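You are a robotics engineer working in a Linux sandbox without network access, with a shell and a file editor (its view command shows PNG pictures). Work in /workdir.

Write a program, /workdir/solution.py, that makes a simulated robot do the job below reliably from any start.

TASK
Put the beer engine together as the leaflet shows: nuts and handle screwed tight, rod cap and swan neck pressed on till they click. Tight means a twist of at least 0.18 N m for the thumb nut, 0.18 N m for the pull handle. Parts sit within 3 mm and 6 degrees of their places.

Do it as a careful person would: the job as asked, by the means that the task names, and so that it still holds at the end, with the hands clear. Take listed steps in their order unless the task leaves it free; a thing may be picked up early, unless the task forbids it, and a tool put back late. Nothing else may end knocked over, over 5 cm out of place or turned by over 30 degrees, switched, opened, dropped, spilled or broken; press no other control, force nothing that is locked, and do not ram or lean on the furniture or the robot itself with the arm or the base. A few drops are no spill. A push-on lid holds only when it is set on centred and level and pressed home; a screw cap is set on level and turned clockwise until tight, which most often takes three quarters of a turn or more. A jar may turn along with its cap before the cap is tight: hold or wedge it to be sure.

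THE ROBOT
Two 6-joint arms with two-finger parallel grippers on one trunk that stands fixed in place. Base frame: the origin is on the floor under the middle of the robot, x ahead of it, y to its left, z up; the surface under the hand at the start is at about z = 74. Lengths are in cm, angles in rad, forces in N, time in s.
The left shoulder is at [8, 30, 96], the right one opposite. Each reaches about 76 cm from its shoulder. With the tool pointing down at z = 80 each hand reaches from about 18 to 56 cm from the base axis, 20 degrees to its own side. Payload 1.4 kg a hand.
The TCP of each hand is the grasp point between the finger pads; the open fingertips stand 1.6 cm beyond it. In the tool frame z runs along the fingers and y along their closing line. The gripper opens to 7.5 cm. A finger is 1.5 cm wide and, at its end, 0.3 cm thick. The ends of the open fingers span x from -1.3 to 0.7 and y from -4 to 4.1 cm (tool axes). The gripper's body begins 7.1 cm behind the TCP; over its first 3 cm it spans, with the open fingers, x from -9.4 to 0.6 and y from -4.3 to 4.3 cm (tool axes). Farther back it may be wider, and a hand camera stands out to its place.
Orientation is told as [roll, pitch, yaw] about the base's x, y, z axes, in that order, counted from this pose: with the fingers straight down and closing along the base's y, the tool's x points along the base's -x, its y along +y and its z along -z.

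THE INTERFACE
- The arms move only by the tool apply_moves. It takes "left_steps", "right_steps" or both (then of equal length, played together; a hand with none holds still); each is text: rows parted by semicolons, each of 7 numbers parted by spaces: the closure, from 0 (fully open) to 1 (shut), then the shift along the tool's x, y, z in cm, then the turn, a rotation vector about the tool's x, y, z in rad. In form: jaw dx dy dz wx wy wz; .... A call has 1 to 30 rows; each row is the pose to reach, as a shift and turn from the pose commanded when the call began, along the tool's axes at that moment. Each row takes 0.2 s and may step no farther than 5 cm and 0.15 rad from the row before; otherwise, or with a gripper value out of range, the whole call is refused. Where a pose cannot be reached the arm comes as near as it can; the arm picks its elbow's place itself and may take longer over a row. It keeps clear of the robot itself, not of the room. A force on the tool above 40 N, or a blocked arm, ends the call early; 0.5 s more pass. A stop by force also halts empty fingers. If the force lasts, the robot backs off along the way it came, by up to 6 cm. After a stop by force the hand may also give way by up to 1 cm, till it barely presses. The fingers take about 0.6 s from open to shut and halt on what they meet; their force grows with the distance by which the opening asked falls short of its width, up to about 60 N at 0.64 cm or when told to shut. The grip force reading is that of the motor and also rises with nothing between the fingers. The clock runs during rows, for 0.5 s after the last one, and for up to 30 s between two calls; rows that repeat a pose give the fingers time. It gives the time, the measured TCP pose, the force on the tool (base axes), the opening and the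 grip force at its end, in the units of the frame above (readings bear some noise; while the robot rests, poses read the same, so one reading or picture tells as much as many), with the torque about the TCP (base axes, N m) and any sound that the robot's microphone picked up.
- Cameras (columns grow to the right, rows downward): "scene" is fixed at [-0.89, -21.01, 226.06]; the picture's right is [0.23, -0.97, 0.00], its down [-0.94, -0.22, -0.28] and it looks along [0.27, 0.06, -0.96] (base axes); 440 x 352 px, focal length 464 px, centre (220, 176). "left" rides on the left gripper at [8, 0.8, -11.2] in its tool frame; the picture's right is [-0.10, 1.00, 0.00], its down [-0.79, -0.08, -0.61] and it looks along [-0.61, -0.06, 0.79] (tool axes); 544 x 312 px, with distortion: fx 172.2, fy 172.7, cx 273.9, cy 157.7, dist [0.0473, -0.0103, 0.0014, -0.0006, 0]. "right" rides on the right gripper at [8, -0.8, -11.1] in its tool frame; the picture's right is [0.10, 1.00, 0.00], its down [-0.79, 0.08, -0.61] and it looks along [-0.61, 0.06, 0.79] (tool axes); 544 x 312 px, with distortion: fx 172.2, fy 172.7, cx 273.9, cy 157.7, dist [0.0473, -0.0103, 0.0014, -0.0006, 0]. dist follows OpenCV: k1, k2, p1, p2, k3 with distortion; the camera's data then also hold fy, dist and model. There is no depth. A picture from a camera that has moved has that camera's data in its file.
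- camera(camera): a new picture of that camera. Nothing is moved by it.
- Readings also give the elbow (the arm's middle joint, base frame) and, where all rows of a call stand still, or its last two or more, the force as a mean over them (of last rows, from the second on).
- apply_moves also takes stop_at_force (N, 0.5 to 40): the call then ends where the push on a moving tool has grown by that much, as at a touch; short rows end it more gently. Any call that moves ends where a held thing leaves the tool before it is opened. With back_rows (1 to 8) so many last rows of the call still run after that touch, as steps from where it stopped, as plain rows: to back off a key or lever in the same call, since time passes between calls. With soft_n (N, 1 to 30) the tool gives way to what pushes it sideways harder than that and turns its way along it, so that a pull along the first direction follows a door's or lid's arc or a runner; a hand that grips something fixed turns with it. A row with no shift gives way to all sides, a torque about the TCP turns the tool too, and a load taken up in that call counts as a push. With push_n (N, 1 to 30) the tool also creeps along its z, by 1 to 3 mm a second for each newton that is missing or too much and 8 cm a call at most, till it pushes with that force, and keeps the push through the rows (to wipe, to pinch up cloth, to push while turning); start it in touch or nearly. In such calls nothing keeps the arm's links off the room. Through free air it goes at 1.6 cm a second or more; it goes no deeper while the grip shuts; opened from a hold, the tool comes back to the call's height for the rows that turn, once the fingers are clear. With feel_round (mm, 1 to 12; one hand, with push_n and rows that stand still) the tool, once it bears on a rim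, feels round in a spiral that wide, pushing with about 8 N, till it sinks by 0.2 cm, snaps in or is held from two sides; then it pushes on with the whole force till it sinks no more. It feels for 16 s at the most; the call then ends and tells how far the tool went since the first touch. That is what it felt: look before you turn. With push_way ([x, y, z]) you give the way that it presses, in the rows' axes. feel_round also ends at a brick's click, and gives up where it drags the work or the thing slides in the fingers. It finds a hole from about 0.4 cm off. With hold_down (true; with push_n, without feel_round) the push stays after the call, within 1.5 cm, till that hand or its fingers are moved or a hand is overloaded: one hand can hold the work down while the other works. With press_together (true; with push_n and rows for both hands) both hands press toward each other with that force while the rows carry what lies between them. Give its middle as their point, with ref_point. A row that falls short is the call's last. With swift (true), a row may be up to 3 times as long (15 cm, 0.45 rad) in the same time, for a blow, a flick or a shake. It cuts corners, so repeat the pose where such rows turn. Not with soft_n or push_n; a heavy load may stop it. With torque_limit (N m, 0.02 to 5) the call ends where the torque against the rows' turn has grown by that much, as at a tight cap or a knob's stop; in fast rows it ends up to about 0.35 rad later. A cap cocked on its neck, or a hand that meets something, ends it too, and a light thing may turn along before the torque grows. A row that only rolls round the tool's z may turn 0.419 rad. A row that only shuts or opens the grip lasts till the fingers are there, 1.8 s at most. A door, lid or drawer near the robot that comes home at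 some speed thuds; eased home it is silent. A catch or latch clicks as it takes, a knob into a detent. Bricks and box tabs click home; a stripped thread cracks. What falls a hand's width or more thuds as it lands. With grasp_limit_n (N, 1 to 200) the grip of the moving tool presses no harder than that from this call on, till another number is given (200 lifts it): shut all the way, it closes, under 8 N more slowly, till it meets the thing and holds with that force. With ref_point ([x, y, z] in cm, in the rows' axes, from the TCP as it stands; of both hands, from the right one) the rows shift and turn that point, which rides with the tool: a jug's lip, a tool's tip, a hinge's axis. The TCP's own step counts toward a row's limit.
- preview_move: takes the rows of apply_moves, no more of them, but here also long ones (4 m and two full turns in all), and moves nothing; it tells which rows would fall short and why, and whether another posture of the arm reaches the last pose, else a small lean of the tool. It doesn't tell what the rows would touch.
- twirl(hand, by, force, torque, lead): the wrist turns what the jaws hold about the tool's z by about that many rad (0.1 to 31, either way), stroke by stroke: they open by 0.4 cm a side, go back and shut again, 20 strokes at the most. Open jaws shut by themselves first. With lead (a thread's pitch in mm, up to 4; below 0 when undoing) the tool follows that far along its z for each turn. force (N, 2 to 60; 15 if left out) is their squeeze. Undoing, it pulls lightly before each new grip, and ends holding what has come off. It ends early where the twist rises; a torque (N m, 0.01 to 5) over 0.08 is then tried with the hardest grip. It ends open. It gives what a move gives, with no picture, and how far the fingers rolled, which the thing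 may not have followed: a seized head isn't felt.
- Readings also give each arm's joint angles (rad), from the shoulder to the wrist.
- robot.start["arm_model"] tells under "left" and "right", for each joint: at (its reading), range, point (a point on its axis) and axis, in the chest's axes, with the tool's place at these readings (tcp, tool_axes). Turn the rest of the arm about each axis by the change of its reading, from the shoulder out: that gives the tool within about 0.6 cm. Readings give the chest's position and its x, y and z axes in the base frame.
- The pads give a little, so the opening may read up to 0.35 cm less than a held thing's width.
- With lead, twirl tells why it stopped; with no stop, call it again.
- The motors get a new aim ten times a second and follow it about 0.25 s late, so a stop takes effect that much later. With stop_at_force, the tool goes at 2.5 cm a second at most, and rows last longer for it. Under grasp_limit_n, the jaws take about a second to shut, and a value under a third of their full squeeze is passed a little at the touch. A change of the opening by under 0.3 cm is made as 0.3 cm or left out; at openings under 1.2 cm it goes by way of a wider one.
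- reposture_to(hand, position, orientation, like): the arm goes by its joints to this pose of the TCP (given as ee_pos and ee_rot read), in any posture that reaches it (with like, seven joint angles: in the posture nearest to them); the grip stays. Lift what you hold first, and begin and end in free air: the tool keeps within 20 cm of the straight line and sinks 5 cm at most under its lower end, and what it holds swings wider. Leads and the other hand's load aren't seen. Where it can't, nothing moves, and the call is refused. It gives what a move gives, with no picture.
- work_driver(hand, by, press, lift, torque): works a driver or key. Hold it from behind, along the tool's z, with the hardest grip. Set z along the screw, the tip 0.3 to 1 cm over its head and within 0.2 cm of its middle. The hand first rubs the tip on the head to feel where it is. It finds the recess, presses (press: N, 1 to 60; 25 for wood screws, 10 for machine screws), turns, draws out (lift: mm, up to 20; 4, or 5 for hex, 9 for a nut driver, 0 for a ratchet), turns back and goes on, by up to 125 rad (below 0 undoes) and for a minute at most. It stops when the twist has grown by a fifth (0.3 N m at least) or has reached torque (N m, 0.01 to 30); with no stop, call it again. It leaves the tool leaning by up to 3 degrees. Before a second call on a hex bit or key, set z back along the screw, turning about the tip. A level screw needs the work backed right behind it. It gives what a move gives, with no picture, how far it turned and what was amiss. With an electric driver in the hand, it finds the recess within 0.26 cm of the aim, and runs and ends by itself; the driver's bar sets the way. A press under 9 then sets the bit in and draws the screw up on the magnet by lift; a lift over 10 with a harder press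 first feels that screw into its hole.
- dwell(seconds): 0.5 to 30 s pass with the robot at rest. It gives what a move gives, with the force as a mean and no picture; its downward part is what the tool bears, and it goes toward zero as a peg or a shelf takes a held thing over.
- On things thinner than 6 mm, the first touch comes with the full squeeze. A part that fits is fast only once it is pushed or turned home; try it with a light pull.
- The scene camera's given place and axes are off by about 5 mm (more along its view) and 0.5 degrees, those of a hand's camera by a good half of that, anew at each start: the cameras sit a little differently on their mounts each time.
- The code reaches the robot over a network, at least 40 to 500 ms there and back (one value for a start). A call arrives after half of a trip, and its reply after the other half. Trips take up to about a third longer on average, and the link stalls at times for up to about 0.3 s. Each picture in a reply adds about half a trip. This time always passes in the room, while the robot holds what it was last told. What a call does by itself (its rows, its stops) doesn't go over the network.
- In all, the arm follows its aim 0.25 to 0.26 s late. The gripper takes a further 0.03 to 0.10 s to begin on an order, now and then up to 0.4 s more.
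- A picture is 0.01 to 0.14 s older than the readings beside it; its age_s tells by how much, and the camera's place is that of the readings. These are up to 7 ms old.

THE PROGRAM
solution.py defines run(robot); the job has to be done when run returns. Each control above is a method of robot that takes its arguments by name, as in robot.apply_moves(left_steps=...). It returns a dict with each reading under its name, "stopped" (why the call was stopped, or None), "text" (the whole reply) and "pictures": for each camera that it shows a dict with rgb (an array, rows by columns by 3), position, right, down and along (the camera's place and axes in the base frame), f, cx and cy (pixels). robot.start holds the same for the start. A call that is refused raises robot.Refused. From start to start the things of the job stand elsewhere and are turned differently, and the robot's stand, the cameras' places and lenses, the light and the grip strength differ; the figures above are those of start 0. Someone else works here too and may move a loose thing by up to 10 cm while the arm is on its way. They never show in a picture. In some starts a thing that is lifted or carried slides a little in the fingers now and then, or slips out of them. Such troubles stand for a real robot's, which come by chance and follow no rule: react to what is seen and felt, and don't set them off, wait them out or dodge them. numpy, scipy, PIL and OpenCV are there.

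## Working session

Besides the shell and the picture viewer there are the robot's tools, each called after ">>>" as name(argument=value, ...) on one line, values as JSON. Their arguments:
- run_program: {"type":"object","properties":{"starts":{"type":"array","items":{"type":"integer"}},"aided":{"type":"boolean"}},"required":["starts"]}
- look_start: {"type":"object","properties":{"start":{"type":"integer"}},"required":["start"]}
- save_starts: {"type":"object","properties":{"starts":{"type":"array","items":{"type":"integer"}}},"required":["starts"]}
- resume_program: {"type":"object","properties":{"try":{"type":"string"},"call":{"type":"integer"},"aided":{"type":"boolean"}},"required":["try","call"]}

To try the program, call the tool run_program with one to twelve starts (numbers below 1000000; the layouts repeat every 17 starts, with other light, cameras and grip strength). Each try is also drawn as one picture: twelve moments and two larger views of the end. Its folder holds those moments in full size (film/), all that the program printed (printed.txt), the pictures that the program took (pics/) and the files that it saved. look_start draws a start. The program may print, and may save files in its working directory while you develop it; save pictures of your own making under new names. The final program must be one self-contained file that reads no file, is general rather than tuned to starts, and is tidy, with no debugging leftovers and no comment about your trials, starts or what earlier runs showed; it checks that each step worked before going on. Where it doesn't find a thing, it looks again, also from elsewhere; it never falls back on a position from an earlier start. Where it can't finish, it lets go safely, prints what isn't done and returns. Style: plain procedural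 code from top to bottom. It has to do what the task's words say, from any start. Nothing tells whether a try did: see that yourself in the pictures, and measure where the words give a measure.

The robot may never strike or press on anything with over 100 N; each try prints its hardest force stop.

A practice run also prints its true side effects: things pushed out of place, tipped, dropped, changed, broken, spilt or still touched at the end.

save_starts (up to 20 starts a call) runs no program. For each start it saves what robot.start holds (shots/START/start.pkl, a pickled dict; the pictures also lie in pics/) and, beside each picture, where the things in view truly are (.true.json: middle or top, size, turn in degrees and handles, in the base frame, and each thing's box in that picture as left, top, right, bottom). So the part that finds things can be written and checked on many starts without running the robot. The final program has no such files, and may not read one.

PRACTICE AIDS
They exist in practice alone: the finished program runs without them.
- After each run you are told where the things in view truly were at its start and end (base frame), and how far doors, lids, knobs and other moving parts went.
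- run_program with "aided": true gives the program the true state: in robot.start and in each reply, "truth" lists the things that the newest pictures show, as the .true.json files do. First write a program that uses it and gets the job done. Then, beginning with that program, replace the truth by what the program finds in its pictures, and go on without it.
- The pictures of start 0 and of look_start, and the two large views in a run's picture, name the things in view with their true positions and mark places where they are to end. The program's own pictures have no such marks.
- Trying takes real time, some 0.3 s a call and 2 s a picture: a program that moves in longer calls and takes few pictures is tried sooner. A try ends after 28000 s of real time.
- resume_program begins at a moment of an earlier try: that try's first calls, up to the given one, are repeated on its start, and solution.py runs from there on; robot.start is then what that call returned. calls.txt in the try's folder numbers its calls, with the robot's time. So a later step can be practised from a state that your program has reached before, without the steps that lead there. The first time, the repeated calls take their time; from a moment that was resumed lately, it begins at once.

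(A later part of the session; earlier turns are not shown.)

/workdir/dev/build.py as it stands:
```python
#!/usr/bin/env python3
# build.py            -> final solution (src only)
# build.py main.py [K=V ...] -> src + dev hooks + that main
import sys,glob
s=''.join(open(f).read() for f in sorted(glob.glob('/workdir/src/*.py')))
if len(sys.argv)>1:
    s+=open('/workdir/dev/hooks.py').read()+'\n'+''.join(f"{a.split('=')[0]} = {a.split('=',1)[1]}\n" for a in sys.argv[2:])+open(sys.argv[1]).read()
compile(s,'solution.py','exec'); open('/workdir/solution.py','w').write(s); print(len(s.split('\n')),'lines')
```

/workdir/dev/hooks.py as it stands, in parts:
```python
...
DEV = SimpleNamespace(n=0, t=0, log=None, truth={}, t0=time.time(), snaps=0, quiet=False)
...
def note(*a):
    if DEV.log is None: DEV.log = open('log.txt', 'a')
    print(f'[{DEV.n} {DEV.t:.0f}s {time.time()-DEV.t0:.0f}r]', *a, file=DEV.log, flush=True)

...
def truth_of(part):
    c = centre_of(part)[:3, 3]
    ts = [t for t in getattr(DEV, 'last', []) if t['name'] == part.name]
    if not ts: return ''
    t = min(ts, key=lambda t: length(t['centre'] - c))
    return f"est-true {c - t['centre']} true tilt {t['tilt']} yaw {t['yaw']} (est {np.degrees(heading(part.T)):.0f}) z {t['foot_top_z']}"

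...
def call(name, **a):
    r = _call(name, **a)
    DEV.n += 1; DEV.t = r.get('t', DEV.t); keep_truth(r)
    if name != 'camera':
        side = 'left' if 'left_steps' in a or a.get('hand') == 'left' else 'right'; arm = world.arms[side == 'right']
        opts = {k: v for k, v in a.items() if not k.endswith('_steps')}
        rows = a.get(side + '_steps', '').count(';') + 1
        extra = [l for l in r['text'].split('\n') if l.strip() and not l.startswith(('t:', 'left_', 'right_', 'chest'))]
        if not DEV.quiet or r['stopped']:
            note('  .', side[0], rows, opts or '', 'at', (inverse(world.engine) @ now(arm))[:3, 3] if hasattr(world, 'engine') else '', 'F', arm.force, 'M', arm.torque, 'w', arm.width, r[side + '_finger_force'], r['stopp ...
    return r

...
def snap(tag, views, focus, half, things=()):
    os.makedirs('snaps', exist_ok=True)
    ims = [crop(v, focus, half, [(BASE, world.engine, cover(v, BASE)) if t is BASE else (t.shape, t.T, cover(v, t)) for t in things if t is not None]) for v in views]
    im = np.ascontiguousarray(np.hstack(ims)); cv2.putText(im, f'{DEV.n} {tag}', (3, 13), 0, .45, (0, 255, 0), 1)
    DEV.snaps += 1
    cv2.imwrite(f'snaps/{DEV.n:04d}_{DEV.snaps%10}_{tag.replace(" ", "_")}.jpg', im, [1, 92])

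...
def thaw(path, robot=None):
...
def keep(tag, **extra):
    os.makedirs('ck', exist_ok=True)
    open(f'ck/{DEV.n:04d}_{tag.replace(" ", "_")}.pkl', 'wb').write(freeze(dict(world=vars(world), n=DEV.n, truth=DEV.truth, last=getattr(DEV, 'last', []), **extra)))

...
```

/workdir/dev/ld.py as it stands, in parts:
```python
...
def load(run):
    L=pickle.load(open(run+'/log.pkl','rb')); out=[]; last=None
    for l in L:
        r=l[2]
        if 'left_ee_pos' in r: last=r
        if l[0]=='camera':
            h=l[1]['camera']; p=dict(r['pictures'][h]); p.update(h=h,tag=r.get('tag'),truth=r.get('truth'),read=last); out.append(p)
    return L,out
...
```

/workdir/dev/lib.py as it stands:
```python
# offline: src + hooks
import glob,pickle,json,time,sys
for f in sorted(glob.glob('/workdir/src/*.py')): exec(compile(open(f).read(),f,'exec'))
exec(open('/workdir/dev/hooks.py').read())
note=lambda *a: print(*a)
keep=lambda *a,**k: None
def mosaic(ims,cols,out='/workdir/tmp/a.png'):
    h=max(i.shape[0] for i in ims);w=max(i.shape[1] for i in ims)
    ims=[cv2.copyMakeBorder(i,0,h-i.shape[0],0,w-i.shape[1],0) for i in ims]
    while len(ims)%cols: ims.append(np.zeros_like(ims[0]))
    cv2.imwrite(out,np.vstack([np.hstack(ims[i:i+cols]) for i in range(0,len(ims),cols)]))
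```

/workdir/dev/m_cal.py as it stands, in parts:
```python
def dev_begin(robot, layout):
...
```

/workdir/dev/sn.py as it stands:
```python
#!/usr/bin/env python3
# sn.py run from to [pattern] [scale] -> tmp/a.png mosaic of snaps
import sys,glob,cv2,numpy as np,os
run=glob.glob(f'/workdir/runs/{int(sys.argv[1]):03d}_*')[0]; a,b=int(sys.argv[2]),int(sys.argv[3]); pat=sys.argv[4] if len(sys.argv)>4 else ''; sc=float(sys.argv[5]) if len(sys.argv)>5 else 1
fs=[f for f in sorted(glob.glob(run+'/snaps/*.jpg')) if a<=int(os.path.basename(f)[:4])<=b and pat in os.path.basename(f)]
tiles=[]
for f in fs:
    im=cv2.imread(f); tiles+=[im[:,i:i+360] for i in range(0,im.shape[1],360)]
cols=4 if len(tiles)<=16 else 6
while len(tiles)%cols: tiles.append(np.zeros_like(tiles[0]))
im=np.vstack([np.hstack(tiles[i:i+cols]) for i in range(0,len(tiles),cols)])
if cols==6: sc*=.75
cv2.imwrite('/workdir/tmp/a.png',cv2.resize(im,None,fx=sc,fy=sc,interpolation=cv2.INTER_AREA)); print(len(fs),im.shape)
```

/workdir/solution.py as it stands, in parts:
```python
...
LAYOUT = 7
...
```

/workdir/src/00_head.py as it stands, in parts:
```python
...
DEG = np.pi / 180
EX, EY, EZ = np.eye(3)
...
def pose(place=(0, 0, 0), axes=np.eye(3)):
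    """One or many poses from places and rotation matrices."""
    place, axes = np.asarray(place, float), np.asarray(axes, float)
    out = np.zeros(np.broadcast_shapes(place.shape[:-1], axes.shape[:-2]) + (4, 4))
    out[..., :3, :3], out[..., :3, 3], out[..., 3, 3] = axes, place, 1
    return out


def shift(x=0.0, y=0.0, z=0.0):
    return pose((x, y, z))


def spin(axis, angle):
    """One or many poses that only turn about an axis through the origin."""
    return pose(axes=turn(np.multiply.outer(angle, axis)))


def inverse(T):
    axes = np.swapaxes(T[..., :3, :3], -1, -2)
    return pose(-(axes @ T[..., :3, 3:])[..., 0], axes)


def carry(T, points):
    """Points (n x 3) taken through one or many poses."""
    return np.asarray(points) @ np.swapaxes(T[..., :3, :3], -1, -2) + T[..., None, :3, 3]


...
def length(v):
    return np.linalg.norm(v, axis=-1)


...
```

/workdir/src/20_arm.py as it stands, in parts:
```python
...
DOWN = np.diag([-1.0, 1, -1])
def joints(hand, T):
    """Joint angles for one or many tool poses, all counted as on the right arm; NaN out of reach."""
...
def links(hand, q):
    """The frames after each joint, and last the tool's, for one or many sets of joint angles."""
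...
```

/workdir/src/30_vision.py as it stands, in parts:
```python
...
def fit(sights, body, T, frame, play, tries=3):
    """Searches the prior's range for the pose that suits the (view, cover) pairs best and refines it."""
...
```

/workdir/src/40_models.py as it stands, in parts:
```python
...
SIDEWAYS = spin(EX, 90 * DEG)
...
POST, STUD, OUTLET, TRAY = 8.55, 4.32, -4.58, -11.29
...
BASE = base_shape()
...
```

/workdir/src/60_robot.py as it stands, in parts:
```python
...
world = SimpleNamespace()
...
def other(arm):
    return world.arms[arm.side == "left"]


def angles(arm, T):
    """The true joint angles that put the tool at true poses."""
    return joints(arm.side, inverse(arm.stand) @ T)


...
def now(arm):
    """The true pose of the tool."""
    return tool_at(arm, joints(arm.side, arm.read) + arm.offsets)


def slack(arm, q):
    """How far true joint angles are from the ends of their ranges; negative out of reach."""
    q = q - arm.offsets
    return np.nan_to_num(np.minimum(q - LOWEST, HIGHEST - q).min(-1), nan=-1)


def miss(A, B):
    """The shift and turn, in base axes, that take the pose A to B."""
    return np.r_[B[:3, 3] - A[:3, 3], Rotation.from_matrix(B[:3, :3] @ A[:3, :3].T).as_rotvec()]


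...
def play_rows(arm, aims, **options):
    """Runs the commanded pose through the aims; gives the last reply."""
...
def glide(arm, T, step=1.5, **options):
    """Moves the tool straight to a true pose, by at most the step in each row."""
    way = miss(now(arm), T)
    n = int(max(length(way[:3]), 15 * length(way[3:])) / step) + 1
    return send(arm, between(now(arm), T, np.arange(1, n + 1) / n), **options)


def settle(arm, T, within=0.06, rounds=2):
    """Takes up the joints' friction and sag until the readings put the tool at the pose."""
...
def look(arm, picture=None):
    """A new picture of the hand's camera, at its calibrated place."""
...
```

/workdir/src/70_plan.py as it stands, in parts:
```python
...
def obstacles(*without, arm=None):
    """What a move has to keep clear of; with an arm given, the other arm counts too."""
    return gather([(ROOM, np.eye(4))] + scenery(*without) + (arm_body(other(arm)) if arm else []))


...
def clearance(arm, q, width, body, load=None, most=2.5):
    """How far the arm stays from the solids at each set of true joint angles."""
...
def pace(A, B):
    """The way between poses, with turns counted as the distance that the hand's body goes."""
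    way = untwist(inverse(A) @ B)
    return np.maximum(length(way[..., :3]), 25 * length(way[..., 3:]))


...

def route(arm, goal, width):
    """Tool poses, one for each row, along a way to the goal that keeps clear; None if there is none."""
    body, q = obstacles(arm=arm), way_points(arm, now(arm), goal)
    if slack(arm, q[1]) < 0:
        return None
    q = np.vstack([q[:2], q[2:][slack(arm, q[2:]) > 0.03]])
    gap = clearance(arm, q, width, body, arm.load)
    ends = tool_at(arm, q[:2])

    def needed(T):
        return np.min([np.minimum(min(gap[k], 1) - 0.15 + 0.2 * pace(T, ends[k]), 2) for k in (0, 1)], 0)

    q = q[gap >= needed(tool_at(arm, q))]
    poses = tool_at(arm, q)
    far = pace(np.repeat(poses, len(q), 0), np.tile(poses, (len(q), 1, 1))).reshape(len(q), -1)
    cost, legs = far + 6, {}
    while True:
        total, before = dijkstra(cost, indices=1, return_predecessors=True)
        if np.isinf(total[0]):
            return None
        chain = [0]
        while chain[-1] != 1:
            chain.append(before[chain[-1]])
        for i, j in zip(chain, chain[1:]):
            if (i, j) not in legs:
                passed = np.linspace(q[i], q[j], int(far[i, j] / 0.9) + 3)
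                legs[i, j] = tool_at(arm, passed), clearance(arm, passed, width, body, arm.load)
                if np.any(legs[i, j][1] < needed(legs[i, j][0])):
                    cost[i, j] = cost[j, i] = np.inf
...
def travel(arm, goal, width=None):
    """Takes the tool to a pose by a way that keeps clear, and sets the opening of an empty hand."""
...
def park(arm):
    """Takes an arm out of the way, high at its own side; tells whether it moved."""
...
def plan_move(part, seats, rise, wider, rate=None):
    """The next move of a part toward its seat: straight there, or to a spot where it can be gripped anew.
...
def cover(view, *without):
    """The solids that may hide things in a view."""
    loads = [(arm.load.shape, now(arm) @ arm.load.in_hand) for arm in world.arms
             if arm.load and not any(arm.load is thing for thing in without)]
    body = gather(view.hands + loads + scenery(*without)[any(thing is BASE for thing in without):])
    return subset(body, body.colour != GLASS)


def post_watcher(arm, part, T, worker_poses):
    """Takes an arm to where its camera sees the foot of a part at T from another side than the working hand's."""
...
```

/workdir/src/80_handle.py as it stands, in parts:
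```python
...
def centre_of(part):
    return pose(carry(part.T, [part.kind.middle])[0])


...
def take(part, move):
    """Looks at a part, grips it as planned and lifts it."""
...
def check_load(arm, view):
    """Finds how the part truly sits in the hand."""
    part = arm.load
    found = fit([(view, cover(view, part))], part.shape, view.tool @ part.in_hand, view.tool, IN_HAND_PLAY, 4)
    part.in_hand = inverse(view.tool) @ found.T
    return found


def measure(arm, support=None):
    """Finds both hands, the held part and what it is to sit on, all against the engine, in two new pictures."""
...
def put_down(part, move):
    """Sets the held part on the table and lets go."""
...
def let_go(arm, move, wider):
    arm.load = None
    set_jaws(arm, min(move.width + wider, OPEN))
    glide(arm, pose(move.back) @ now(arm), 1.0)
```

```bash
cd /workdir && cut -c1-330 runs/009_start7/log.txt; python3 dev/sn.py 9 0 100
```

```text
[1 2s 2r]   . l 7  at [ -9.47 -12.15  27.06] F [ 3.3 -3.7  1.7] M [ 0.04  0.   -0.03] w 7.5 0.1  left joints allow a turn about the tool's z of: [2.618, -1.571]
[3 5s 4r]   . l 7  at [-14.78  -4.15  27.17] F [-6.7  1.8 -3. ] M [ 0.03 -0.02  0.06] w 7.5 0.1  left joints allow a turn about the tool's z of: [1.745, -2.443]
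[5 8s 7r]   . l 9  at [-12.99  -9.74  27.11] F [ 6.6 -0.3  1.7] M [ 0.02  0.04 -0.02] w 7.5 0.0  left joints allow a turn about the tool's z of: [0.698, -3.491]
[7 10s 9r]   . l 5  at [-8.84 -4.88 28.68] F [-5.5  2.6 -3.3] M [ 0.01  0.03 -0.03] w 7.5 0.0  left joints allow a turn about the tool's z of: [0.873, -0.175]
[9 16s 14r]   . l 25  at [ -4.5  -10.39  29.16] F [-1.   2.2 -1. ] M [ 0.    0.09 -0.02] w 7.5 0.1  left joints allow a turn about the tool's z of: [0.698, -0.698]
[10 16s 15r] mount left [-0.03  0.05 -0.16] [ 0.1 -0.2 -0. ]
[11 19s 18r]   . l 11  at [-40.17 -32.48  31.89] F [1.4 1.  1.6] M [0.05 0.02 0.05] w 7.5 0.1  left joints allow a turn about the tool's z of: [2.269, -2.269]
[12 22s 20r]   . r 11  at [  9.35 -12.26  27.3 ] F [-1.1 -1.3  0.5] M [-0.05  0.06  0.07] w 7.5 0.1  right joints allow a turn about the tool's z of: [1.745, -2.443]
[14 25s 23r]   . r 11  at [ 6.09 -8.23 28.86] F [-6.8 -3.6 -3.2] M [ 0.01 -0.06 -0.09] w 7.5 0.0  right joints allow a turn about the tool's z of: [2.793, -1.396]
[16 27s 25r]   . r 5  at [  7.96 -14.19  27.12] F [-1.   0.6 -0.2] M [-0.02 -0.01 -0.02] w 7.5 0.1  right joints allow a turn about the tool's z of: [2.793, -1.396]
[18 29s 27r]   . r 4  at [13.02 -9.83 27.29] F [-6.9 -0.4 -2.5] M [-0.06 -0.02 -0.05] w 7.5 0.1  right joints allow a turn about the tool's z of: [0.698, -0.524]
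[20 35s 32r]   . r 25  at [  7.17 -14.68  26.57] F [-3.5 -1.4 -2.2] M [0.07 0.   0.04] w 7.5 0.1  right joints allow a turn about the tool's z of: [0.524, -0.873]
[21 35s 33r] mount right [0.25 0.13 0.  ] [ 0.1  0.  -0.3]
[22 38s 36r]   . r 9  at [ 36.13 -32.29  31.97] F [ 1.7 -0.6  2.3] M [-0.08 -0.05 -0.06] w 7.5 0.0  right joints allow a turn about the tool's z of: [2.269, -2.269]
[22 38s 38r] calibrated 10 engine [57.33 -2.06 74.  ] -89.49331415407609 [(array([ 0.23,  0.82,  0.19, -0.09,  1.93,  1.41]), array([-0.45, -0.05,  0.45])), (array([ 0.23, -0.88, -0.09, -3.2 ,  0.09, -2.2 ]), array([-1.19,  0.32, -0.22]))]
[22 38s 39r] ['sealing ring', 'drip catcher', 'piston', 'thumb nut', 'thumb nut', 'pivot pin', 'cylinder head', 'peg board', 'inlet poppet', 'rocker arm', 'swan neck', 'rod cap', 'gland bush', 'pump clip', 'pull handle', 'pump cylinder', 'parts block']
[22 38s 39r] PLAN sealing ring left score 0.41 final True width 0.53 tilt 55 az -95 G [-1.   -2.63  1.43]
[23 47s 45r]   . l 21  at [ 18.55 -12.27  13.48] F [-5.4  5.4  0. ] M [-0.01 -0.02 -0.03] w 1.89 0.1  left joints allow a turn about the tool's z of: [1.571, -2.443]
[24 47s 46r] sight sealing ring score 0.53 [0.53] [117] moved [0.2  0.16 0.14] [-0.  -0.2 -0. ] est-true [ 0.14 -0.21  0.14] true tilt 0 yaw -95.0 (est -95) z [76.8, 77.3]
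[24 47s 46r] Traceback (most recent call last):
  File "solution.py", line 1474, in run
    take(part, move)
    ~~~~^^^^^^^^^^^^
  File "solution.py", line 1216, in take
    travel(arm, pose(move.approach) @ part.T @ relative)
    ~~~~~~^^^^^^^^^^^^^^^^^^^^^^^^^^^^^^^^^^^^^^^^^^^^^^
  File "solution.py", line 927, in travel
    raise Trouble(f"no clear way for the {arm.side} arm")
<run_path>.Trouble: no clear way for the left arm

11 (1080, 1440, 3)
```

View /workdir/tmp/a.png

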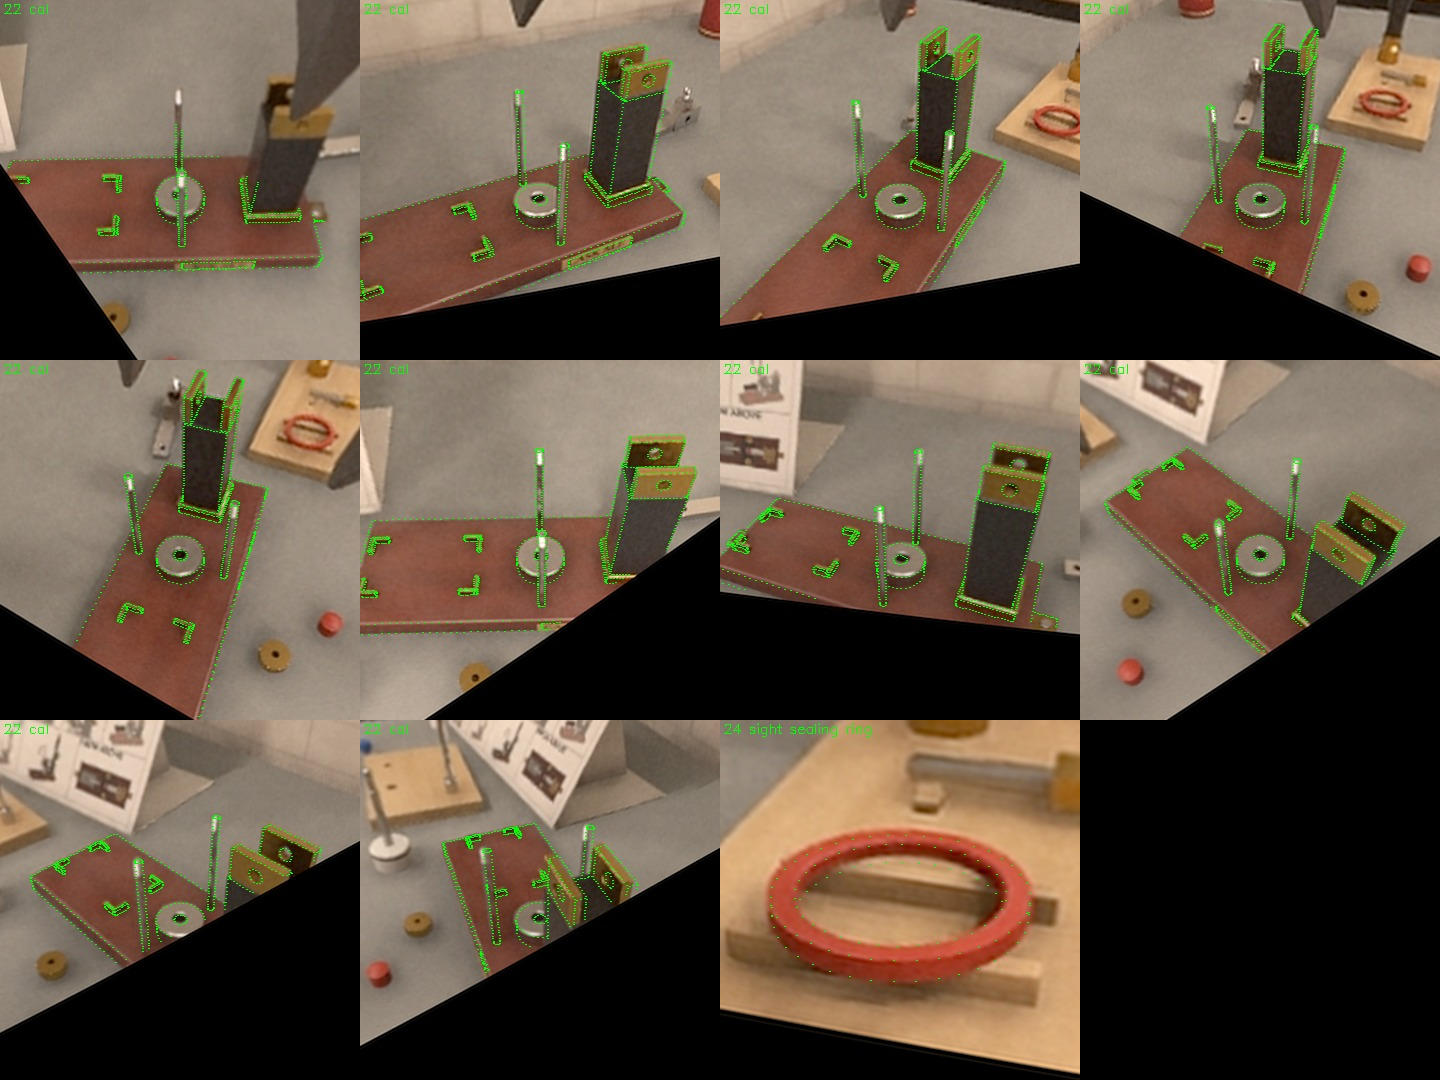

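```bash
cd /workdir && export OMP_NUM_THREADS=1 OPENBLAS_NUM_THREADS=1 && cat > tmp/t.py <<'EOF'
exec(open('dev/lib.py').read())
d=thaw(glob.glob('runs/009*/ck/0024*')[0]); part=d['part']; arm=world.arms[0]
m=plan_move(part,[(world.engine @ shift(z=3.75), 1)], 2 * EZ, .6)
rel=inverse(part.T)@m.take; print(m.approach, angles(arm,m.take), slack(arm,angles(arm,m.take)))
part.T=d['T']; g=pose(m.approach)@part.T@rel
for T in (now(arm),g,part.T@rel):
    q=angles(arm,T); print(q,slack(arm,q),clearance(arm,q[None],1.9,obstacles(arm=arm)))
q=np.linspace(angles(arm,now(arm)),angles(arm,g),9); print(clearance(arm,q,1.9,obstacles(arm=arm)))
EOF
python3 tmp/t.py
```

```text
PLAN sealing ring left score 0.41 final True width 0.53 tilt 55 az -95 G [-1.   -2.63  1.43]
[-0.25  2.86  2.01] [-0.83  1.35  0.71  0.24 -0.52  0.41] 0.28586139351682044
[-0.8   1.05  0.92  0.33 -0.55  0.44] 0.49933443792066184 [1.29]
[-0.8   1.18  0.96  0.16 -0.55  0.44] 0.5414060722766152 [1.12]
[-0.83  1.36  0.67  0.26 -0.52  0.41] 0.24895948652191086 [0.4]
[1.29 1.26 1.24 1.21 1.19 1.17 1.15 1.14 1.12]
```

```bash
cd /workdir && python3 - <<'EOF'
import re
s=open('src/70_plan.py').read()
s=s.replace('''def route(arm, goal, width):
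    """Tool poses, one for each row, along a way to the goal that keeps clear; None if there is none."""''','''def route(arm, goal, width, caution=0.2):
    """Tool poses, one for each row, along a way to the goal that keeps clear; None if there is none.

    The gap that is kept grows by the caution for each centimetre away from the start and the goal.
    """''')
s=s.replace('''        return np.min([np.minimum(min(gap[k], 1) - 0.15 + 0.2 * pace(T, ends[k]), 2) for k in (0, 1)], 0)
''','''        away = [np.maximum(pace(T, end) - 3, 0) for end in ends]
        return np.min([np.minimum(min(gap[k], 1) - 0.15 + caution * away[k], 2) for k in (0, 1)], 0)
''')
s=s.replace('''        if np.isinf(total[0]):
            return None
''','''        if np.isinf(total[0]):
            return route(arm, goal, width, 0.06) if caution > 0.1 else None
''')
open('src/70_plan.py','w').write(s)
EOF
cat > src/85_seat.py <<'EOF'


# ---------------------------------------------------------------- seating parts

def target(step, move, gap):
    """The pose of the part when it is the gap short of its seat."""
    off = np.zeros(3)
    if step.support:
        off = (carry(step.support.T, [step.mate]) - carry(step.support.seat, [step.mate]))[0] * (1, 1, 0)
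    return pose(off + gap * step.axis) @ move.place


def hold_at(arm, place):
    """The tool pose that puts the held part at a pose."""
    return place @ inverse(arm.load.in_hand)


def line_up(step, move, gap, within=0.04, rounds=3):
    """Brings the held part straight before its seat, by what both cameras show; gives the last measurement."""
    arm = move.arm
    for _ in range(rounds):
        goal = hold_at(arm, target(step, move, gap))
        glide(arm, goal)
        settle(arm, goal, within)
        found = measure(arm, step.support)
        error = miss(arm.load.T, target(step, move, gap))
        if length(np.cross(error[:3], step.axis)) < within and length(error[3:]) < 0.015:
            break
    return found


def gap_left(step, move):
    return (now(move.arm) @ move.arm.load.in_hand - move.place)[:3, 3] @ step.axis


def advance(step, move, gap):
    """Moves the held part along its way toward the gap; gives the gap that it has reached."""
    arm = move.arm
    glide(arm, hold_at(arm, target(step, move, gap)), 0.4)
    return gap_left(step, move)


def feel(arm, axis, force=8, reach=4):
    way = list(map(float, -axis @ now(arm)[:3, :3]))
    return play_rows(arm, np.stack([arm.aim] * 2), push_n=force, feel_round=reach, push_way=way)


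def bring(part, step, move):
    """Posts the other hand as a watcher and carries the part to before its seat."""
    arm, first = move.arm, step.entries[0]
    check_load(arm, look(arm))
    tools = [hold_at(arm, target(step, move, gap)) for gap in (first, first + 3, 0)]
    if pace(now(other(arm)), other(arm).home) > 30:
        park(other(arm))
    travel(arm, hold_at(arm, target(step, move, first + 1.5)))
    post_watcher(other(arm), part, target(step, move, first), tools)
    measure(arm, step.support)


def insert(part, step, move):
    arm = move.arm
    for entry in step.entries:
        line_up(step, move, entry + 0.3)
        deep = max(entry - 0.55, -0.1)
        if advance(step, move, deep) > deep + 0.3:
            feel(arm, step.axis)
            measure(arm, step.support)
    advance(step, move, -0.2)
    measure(arm, step.support)
EOF
cat > dev/m_steps.py <<'EOF'
exec(open('/workdir/dev/m_cal.py').read().split('def run')[0])

def job_steps():
    S = lambda name, seat, entries, wider, support=None, mate=None, leans=(0,): SimpleNamespace(name=name, seat=seat, entries=entries, wider=wider, on=support, mate=mate, leans=leans)
    return [S('sealing ring', shift(z=3.75), [0], .6), S('inlet poppet', shift(z=2.37), [1.15], .6), S('pump cylinder', shift(z=2.57), [0.95], .8),
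            S('piston', shift(z=3.8), [6.27], .8, 'pump cylinder', (0, 0, 7.5)), S('cylinder head', shift(z=10.07), [5.7, 2.54], .8),
            S('thumb nut', shift(0, STUD, 11.45), [1.16], .7), S('thumb nut', shift(0, -STUD, 11.45), [1.16], .7),
            S('gland bush', shift(z=10.47), [5.3, 2.9, 0.98], .7, 'piston', (0, 0, 11)), S('rocker arm', shift(POST, 0, 13.4), [2.48], .7),
            S('rod cap', shift(z=14.3), [1.47], .7, 'piston', (0, 0, 11.9)), S('pivot pin', shift(POST, 2.39, 14.74) @ SIDEWAYS, [4.35], .7),
            S('drip catcher', shift(TRAY, 0, 2.07), [0.62], .7, leans=(0, 5, 10, 15, 20)), S('swan neck', shift(OUTLET, 0, 10.77), [1.8], .8, 'cylinder head', (OUTLET, 0, 2.5)),
            S('pump clip', shift(POST, 0, 15.75), [2.8, 1.15], .7, 'rocker arm', (0, 0, 3.5), leans=(0, 5, 10)), S('pull handle', shift(POST, 0, 16.9), [1.65], .7, 'rocker arm', (0, 0, 5))]

def dev_pick(k):
    step = job_steps()[k]
    step.support = next((t for t in world.things if t.name == step.on), None)
    part = [t for t in world.things if t.name == step.name and not t.placed][0]
    part.seat = world.engine @ step.seat; step.axis = part.seat[:3, 2]
    seats = [(part.seat @ shift(y=-2.8) @ spin(EX, a * DEG) @ shift(y=2.8), 1 - a / 25) for a in step.leans]
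    while True:
        for a in world.arms: a.stand = a.base
        move = plan_move(part, seats, (step.entries[0] + 1.5) * step.axis, step.wider)
        take(part, move)
        if move.final: break
        put_down(part, move)
    return part, step, move

def dev_after(part, step, move):
    part.placed = True; part.T = part.seat if part.name != 'sealing ring' else world.engine @ shift(z=2.07)
    views = [look(other(move.arm)), look(move.arm)]
    note('after', part.name, truth_of(part))
    snap('after ' + part.name, views, centre_of(part)[:3, 3], 6)
    keep('v after', views=views, part=part)

def run(robot):
    try:
        if RESUME: d = thaw(glob.glob('/workdir/runs/' + RESUME)[0], robot)
        else: dev_begin(robot, LAYOUT)
        for k in range(FIRST, LAST + 1):
            part, step, move = dev_pick(k)
            bring(part, step, move)
            keep(f'brought {k}', part=part, step=step, move=move)
            if k == 0: line_up(step, move, 0)
            else: insert(part, step, move)
            let_go(move.arm, move, step.wider)
            dev_after(part, step, move)
            keep(f'done {k}')
    except Exception:
        note(traceback.format_exc()); print(traceback.format_exc()[-500:])
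import glob
EOF
sed -i "s/if l.strip() and not l.startswith(('t:', 'left_', 'right_', 'chest'))/if l.strip() and not l.startswith(('t:', 'left_', 'right_', 'chest')) and 'joints allow' not in l/" dev/hooks.py
python3 dev/build.py dev/m_steps.py RESUME="'009*/ck/0022_calibrated.pkl'" FIRST=0 LAST=4
```

```text
1567 lines
```

>>> resume_program(try="009_start7", call=22, aided=true)

```text
start 7: the program ran to its end; ended at 88 s after 43 calls; force stops 0; side effects: be valve is still touched; picture: runs/010_start7/film.png
truly, at the start (base frame, cm): inlet poppet middle [37.8, 40.2, 75.3], turned -104.0 degrees; sealing ring middle [48.2, -24.5, 77.0], turned -95.0 degrees; pump cylinder middle [35.3, 23.3, 77.7], turned 136.0 degrees; piston middle [45.3, 15.7, 80.0], turned -88.0 degrees; cylinder head middle [32.5, -9.8, 75.3], turned 156.0 degrees; gland bush middle [44.4, 48.8, 75.1], turned 139.0 degrees; rocker arm middle [65.4, -22.9, 76.6], turned -81.0 degrees; pivot pin middle [46.3, -32.3, 76.8], turned -95.0 degrees; drip catcher middle [29.1, 9.4, 75.0], turned -64.0 degrees; pump clip middle [34.9, -53.5, 78.2], turned 164.0 degrees; thumb nut middle [46.4, 3.2, 74.8], turned -93.0 degrees; thumb nut middle [28.3, -24.7, 74.8], turned -75.0 degrees; rod cap middle [42.2, -1.5, 74.9], turned -59.0 degrees; swan neck middle [55.0, 29.9, 82.6], turned -92.0 degrees; pull handle middle [49.0, -38.6, 85.5], turned -95.0 degrees; peg board middle [47.6, -30.9, 75.7], turned -95.0 degrees
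truly, at the end (base frame, cm): inlet poppet middle [37.9, 40.0, 75.4], turned -105.0 degrees; sealing ring middle [57.1, -2.5, 77.4], turned -103.0 degrees; pump cylinder middle [35.3, 23.3, 77.7], turned 136.0 degrees; piston middle [45.3, 15.7, 80.0], turned -88.0 degrees; cylinder head middle [32.5, -9.8, 75.3], turned 156.0 degrees; gland bush middle [44.4, 48.8, 75.1], turned 139.0 degrees; rocker arm middle [65.4, -22.9, 76.6], turned -81.0 degrees; pivot pin middle [46.3, -32.3, 76.8], turned -95.0 degrees; drip catcher middle [29.1, 9.4, 75.0], turned -64.0 degrees; pump clip middle [34.9, -53.5, 78.2], turned 164.0 degrees; thumb nut middle [46.4, 3.2, 74.8], turned -93.0 degrees; rod cap middle [42.2, -1.5, 74.9], turned -59.0 degrees; swan neck middle [55.0, 29.9, 82.6], turned -92.0 degrees; pull handle middle [49.0, -38.6, 85.5], turned -95.0 degrees; parts block middle [51.1, 33.1, 75.0], turned -92.0 degrees; peg board middle [47.6, -30.9, 75.7], turned -95.0 degrees
Traceback (most recent call last):
  File "solution.py", line 1556, in run
    part, step, move = dev_pick(k)
                       ~~~~~~~~^^^
  File "solution.py", line 1539, in dev_pick
    take(part, move)
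    ~~~~^^^^^^^^^^^^
  File "solution.py", line 1231, in take
    raise Trouble(f"the hand shut to {arm.width} cm on the {part.name}")
<run_path>.Trouble: the hand shut to 2.16 cm on the inlet poppet
```

```bash
cd /workdir && cut -c1-300 runs/010_start7/log.txt | head -50; python3 dev/sn.py 10 0 100
```

```text
[22 0s 31r] PLAN sealing ring left score 0.41 final True width 0.53 tilt 55 az -95 G [-1.   -2.63  1.43]
[23 44s 35r]   . l 21  at [ 18.59 -12.26  13.38] F [-6.6  7.4 -0.1] M [-0.06 -0.04  0.03] w 1.89 0.1  
[24 44s 36r] sight sealing ring score 0.53 [0.53] [117] moved [0.24 0.1  0.14] [-0.  -0.2 -0. ] est-true [ 0.08 -0.25  0.14] true tilt 0 yaw -95.0 (est -95) z [76.8, 77.3]
[25 46s 37r]   . l 3  at [ 18.86 -12.13   6.44] F [-1.   1.   1.2] M [0.05 0.01 0.  ] w 1.89 0.1  
[26 46s 38r] sight sealing ring score 0.54 [0.58 0.45] [117  97] moved [-0.18 -0.04  0.13] [-0.  -0.1  0. ] est-true [ 0.06 -0.07  0.28] true tilt 0 yaw -95.0 (est -95) z [76.8, 77.3]
[27 47s 39r]   . l 2  at [ 21.02 -11.94   5.08] F [ 5.8 -6.1 -1.7] M [ 0.02 -0.01  0.04] w 1.89 0.1  
[28 48s 40r]   . l 1  at [ 20.86 -12.1    4.65] F [0.8 0.6 0. ] M [0.05 0.06 0.03] w 1.89 0.1  
[29 49s 40r]   . l 1  at [ 21.75 -11.97   4.46] F [-6.4  6.2  1.5] M [-0.06 -0.05 -0.05] w 1.89 0.1  
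[30 50s 41r]   . l 1  at [ 21.67 -12.01   4.45] F [-4.1  5.6  0.9] M [-0.05 -0.02 -0.02] w 1.89 0.0  
[31 52s 43r]   . l 1 {'grasp_limit_n': 15} at [ 21.64 -12.02   4.41] F [-0.1  1.   0.3] M [ 0.01 -0.05  0.  ] w 0.57 11.8  
[32 53s 45r]   . l 3  at [ 21.44 -12.1    6.54] F [ 3.6 -4.7 -1.3] M [-0.03 -0.02 -0.03] w 0.57 11.9  
[33 53s 46r] load sealing ring score 0.58 [70] x [-0.95 -0.07 -0.52 -0.19 -0.18  0.37] est-true [ 0.06 -0.12  0.34] true tilt 0 yaw -95.0 (est -85) z [78.9, 79.4]
[34 58s 53r]   . l 19  at [-1.26 -2.74  6.47] F [-5.3  2.3  1.1] M [0.   0.02 0.01] w 0.57 11.6  
[35 62s 58r]   . r 12  at [ 10.73 -10.98   8.29] F [1.4 0.4 1.3] M [-0.01  0.09  0.  ] w 7.5 0.2  
[37 62s 60r] measure sealing ring [ 0.12 -0.14  5.15] z[ 0.1 -0.3] yaw-5.2 scores [0.16 0.6  0.53 0.14] [416  70 625  51] x [-0.1  0.8  1.1 -0.  -0.5  1.2  1.8 -2.2 -0.5  0.2 -0.1 -1.3  0.1  0.   0.1 -0.   0.2 -0.   0.   0.   0.   0.   0.   0. ] est-true [-0.12  0.21 -0.2 ] true tilt 1 yaw -105.0 (e
[38 64s 62r]   . l 1  at [-1.04 -2.73  5.18] F [0.2 0.  0.8] M [-0.02  0.   -0.04] w 0.57 11.9  
[39 64s 63r]   . l 1  at [-1.22 -2.63  5.04] F [-8.7  1.8  1.4] M [ 0.03 -0.04  0.01] w 0.57 12.0  
[40 65s 65r]   . l 1  at [-1.21 -2.62  5.04] F [-5.8  0.9  1.5] M [-0.01  0.03  0.02] w 0.57 12.0  
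[42 65s 66r] measure sealing ring [0.05 0.03 3.88] z[-0.   0.3] yaw-4.8 scores [0.2  0.57 0.55 0.33] [324  70 592  55] x [-0.8  0.9 -0.4 -0.2  0.4 -0.1 -0.1 -0.3 -0.4 -0.  -0.2 -0.4  0.   0.   0.1 -0.   0.   0.   0.   0.   0.   0.   0.   0. ] est-true [ 0.06  0.29 -0.17] true tilt 2 yaw -104.0 (est 
[43 67s 68r]   . l 1  at [-1.2  -2.51  5.12] F [-7.7  2.2  3.8] M [ 0.09 -0.03  0.03] w 0.57 11.6  
[44 68s 70r]   . l 1  at [-1.2  -2.49  5.18] F [ 7.2 -2.   1.9] M [0.07 0.02 0.01] w 0.57 11.5  
[45 69s 71r]   . l 1  at [-1.13 -2.56  5.14] F [ 4.7 -0.7  1.6] M [ 0.03 -0.06 -0.02] w 0.57 11.4  
[47 69s 73r] measure sealing ring [ 0.23 -0.    3.87] z[-0.5 -0.3] yaw-5.1 scores [0.22 0.58 0.56 0.26] [320  70 600  58] x [-0.1 -0.   0.8  0.   0.3  0.2 -0.1 -0.1 -0.  -0.1  0.1 -0.3  0.   0.  -0.  -0.  -0.   0.   0.   0.   0.   0.   0.   0. ] est-true [-0.08  0.01 -0.18] true tilt 1 yaw -105.0 (e
[48 71s 75r]   . l 1  at [-1.17 -2.5   5.11] F [-3.8  0.3  1.1] M [-0.06 -0.02 -0.02] w 0.57 11.5  
[49 72s 76r]   . l 1  at [-1.24 -2.44  5.02] F [-9.   2.4  2.9] M [-0.11 -0.04 -0.08] w 0.57 11.7  
[50 72s 78r]   . l 1  at [-1.22 -2.45  5.09] F [ 4.5 -1.4  1.8] M [ 0.03 -0.05 -0.01] w 0.57 11.1  
[52 72s 80r] measure sealing ring [-0.03  0.14  3.89] z[-0.1  0.1] yaw-4.9 scores [0.26 0.59 0.56 0.3 ] [322  70 598  54] x [-0.2  0.4 -0.8 -0.1  0.7 -0.6 -0.1 -0.   0.  -0.1  0.  -0.1  0.  -0.  -0.   0.1  0.  -0.1  0.   0.   0.   0.   0.   0. ] est-true [ 0.07  0.27 -0.16] true tilt 2 yaw -105.0 (e
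[53 74s 81r]   . l 1  at [-1.26 -2.4   5.2 ] F [ 0.1 -1.1  0.1] M [0.   0.03 0.02] w 1.17 0.0  
[54 76s 83r]   . l 4  at [-4.36 -2.03  6.72] F [ 2.7 -0.5 -0.2] M [ 0.01 -0.01  0.04] w 1.17 0.0  
[56 76s 84r] after sealing ring est-true [ 0.23  0.44 -1.08] true tilt 19 yaw -103.0 (est -89) z [75.8, 78.9]
[56 76s 86r] PLAN inlet poppet left score 0.79 final True width 1.28 tilt 55 az -65 G [-1.    0.    2.98]
[57 82s 89r]   . l 14  at [-45.24 -22.21  11.95] F [ 2.6  1.7 -1. ] M [0.01 0.02 0.  ] w 2.67 0.1  
[58 82s 90r] sight inlet poppet score 0.54 [0.54] [84] moved [-0.6  -0.71 -0.07] [ 0.  0. -0.] est-true [-0.54  0.76 -0.07] true tilt 0 yaw -104.0 (est -104) z [74.0, 76.7]
[59 83s 91r]   . l 2  at [-45.98 -22.78   4.64] F [-0.1 -0.4  1.2] M [-0.03  0.07  0.  ] w 2.67 0.1  
[60 83s 92r] sight inlet poppet score 0.39 [0.54 0.19] [84 78] moved [-0.01 -0.01  0.  ] [-0.  0.  0.] est-true [-0.56  0.77 -0.07] true tilt 0 yaw -104.0 (est -104) z [74.0, 76.7]
[61 85s 93r]   . l 2  at [-44.67 -21.02   3.39] F [-0.8  0.1  2.8] M [-0.07 -0.02 -0.06] w 2.67 0.2  
[62 86s 93r]   . l 1  at [-44.32 -21.01   3.34] F [0.  0.2 0.1] M [ 0.   -0.02  0.  ] w 2.67 0.1  
[63 86s 94r]   . l 1  at [-43.68 -20.44   3.08] F [-0.1  0.9  2. ] M [0.   0.   0.01] w 2.67 0.0  
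[64 87s 95r]   . l 1  at [-43.71 -20.43   2.94] F [ 0.8  2.  -1. ] M [-0.03 -0.02 -0.02] w 2.67 0.2  
[65 88s 96r]   . l 1 {'grasp_limit_n': 25} at [-43.69 -20.41   2.96] F [ 0.9 -0.2 -0.7] M [-0.02 -0.01  0.02] w 2.16 23.6  
[65 88s 96r] Traceback (most recent call last):
  File "solution.py", line 1556, in run
    part, step, move = dev_pick(k)
                       ~~~~~~~~^^^
  File "solution.py", line 1539, in dev_pick
    take(part, move)
    ~~~~^^^^^^^^^^^^
  File "solution.py", line 1231, in take
    raise Trouble(f"the hand shut to {arm.width} cm on the {part.name}")
<run_path>.Trouble: the hand shut to 2.16 cm on the inlet poppet
10 (1080, 2160, 3)
```

View /workdir/tmp/a.png

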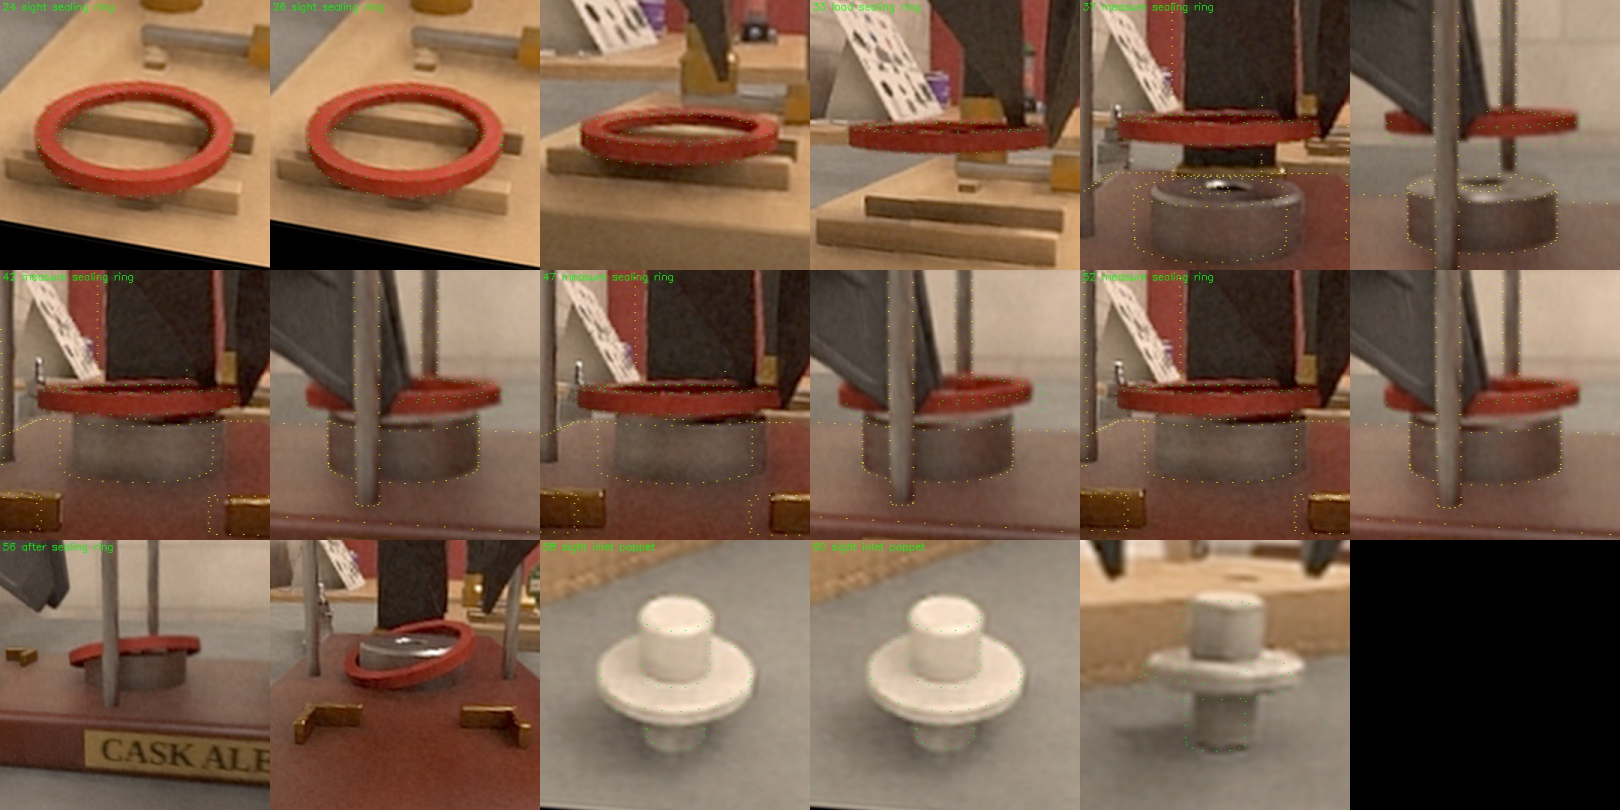

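```bash
cd /workdir && cat > dev/m_exp.py <<'EOF'
import glob
def run(robot):
    d = thaw(glob.glob('/workdir/runs/009*/ck/0022_calibrated.pkl')[0], robot); DEV.quiet = True
    arm = world.arms[0]; rng = np.random.default_rng(0); out = []
    T = world.engine @ shift(-2, -3, 19) @ spin(EZ, 55 * DEG) @ spin(EY, -45 * DEG) @ pose(axes=DOWN)
    travel(arm, T); q0 = joints('left', arm.aim)
    def go(qs):
        return play_rows(arm, links('left', np.array(qs))[-1])
    def err(q): return (joints('left', arm.read) - q) * 1000
    for k in range(2):
      for s in (1, -1):
        go([q0 + s * .04, q0 + s * .04, q0 + s * .02, q0]); note('from', s, err(q0).round(1))
    def cam():
        v = look(arm); f = fit([(v, cover(v, BASE))], BASE, world.engine, world.engine @ shift(z=10), [.3, .3, .3, .01, .01, .01], 2)
        return (inverse(world.engine @ shift(z=19)) @ f.T @ shift(z=19))[:3, 3]
    for name, amps, rep in (('a', np.linspace(.012, .002, 8), 2), ('b', np.linspace(.014, .002, 14), 1), ('c', np.geomspace(.02, .002, 12), 2)):
        for k in range(6):
            q = q0 + rng.normal(0, .004, 6)
            go([q + a * (-1) ** i for i, a in enumerate(amps) for _ in range(rep)] + [q]); note(name, err(q).round(1), miss(links('left', q)[-1], arm.read)[:3], cam())
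    for j in range(2):
      q = q0.copy()
      go([q0 - .03, q0 - .03, q0 - .015, q0])
      for k in range(14):
        q = q + .001 * (1 if j == 0 else -2); go([q]); note('creep', (1000*(q - q0)).round()[0], err(q0).round(1))
EOF
python3 dev/build.py dev/m_exp.py
```

```text
1539 lines
```

>>> resume_program(try="009_start7", call=22)

```text
start 7: the program ran to its end; ended at 169 s after 71 calls; force stops 0; side effects: none; picture: runs/011_start7/film.png
truly, at the start (base frame, cm): inlet poppet middle [37.8, 40.2, 75.3], turned -104.0 degrees; sealing ring middle [48.2, -24.5, 77.0], turned -95.0 degrees; pump cylinder middle [35.3, 23.3, 77.7], turned 136.0 degrees; piston middle [45.3, 15.7, 80.0], turned -88.0 degrees; cylinder head middle [32.5, -9.8, 75.3], turned 156.0 degrees; gland bush middle [44.4, 48.8, 75.1], turned 139.0 degrees; rocker arm middle [65.4, -22.9, 76.6], turned -81.0 degrees; pivot pin middle [46.3, -32.3, 76.8], turned -95.0 degrees; drip catcher middle [29.1, 9.4, 75.0], turned -64.0 degrees; pump clip middle [34.9, -53.5, 78.2], turned 164.0 degrees; thumb nut middle [46.4, 3.2, 74.8], turned -93.0 degrees; thumb nut middle [28.3, -24.7, 74.8], turned -75.0 degrees; rod cap middle [42.2, -1.5, 74.9], turned -59.0 degrees; swan neck middle [55.0, 29.9, 82.6], turned -92.0 degrees; pull handle middle [49.0, -38.6, 85.5], turned -95.0 degrees; peg board middle [47.6, -30.9, 75.7], turned -95.0 degrees
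truly, at the end (base frame, cm): inlet poppet middle [37.8, 40.2, 75.3], turned -104.0 degrees; sealing ring middle [48.2, -24.5, 77.0], turned -95.0 degrees; cylinder head middle [32.5, -9.8, 75.3], turned 156.0 degrees; gland bush middle [44.4, 48.8, 75.1], turned 139.0 degrees; rocker arm middle [65.4, -22.9, 76.6], turned -81.0 degrees; pivot pin middle [46.3, -32.3, 76.8], turned -95.0 degrees; drip catcher middle [29.1, 9.4, 75.0], turned -64.0 degrees; pump clip middle [34.9, -53.5, 78.2], turned 164.0 degrees; thumb nut middle [46.4, 3.2, 74.8], turned -93.0 degrees; thumb nut middle [28.3, -24.7, 74.8], turned -75.0 degrees; rod cap middle [42.2, -1.5, 74.9], turned -59.0 degrees; swan neck middle [55.0, 29.9, 82.6], turned -92.0 degrees; pull handle middle [49.0, -38.6, 85.5], turned -95.0 degrees; peg board middle [47.6, -30.9, 75.7], turned -95.0 degrees; parts block middle [51.1, 33.1, 75.0], turned -92.0 degrees
```

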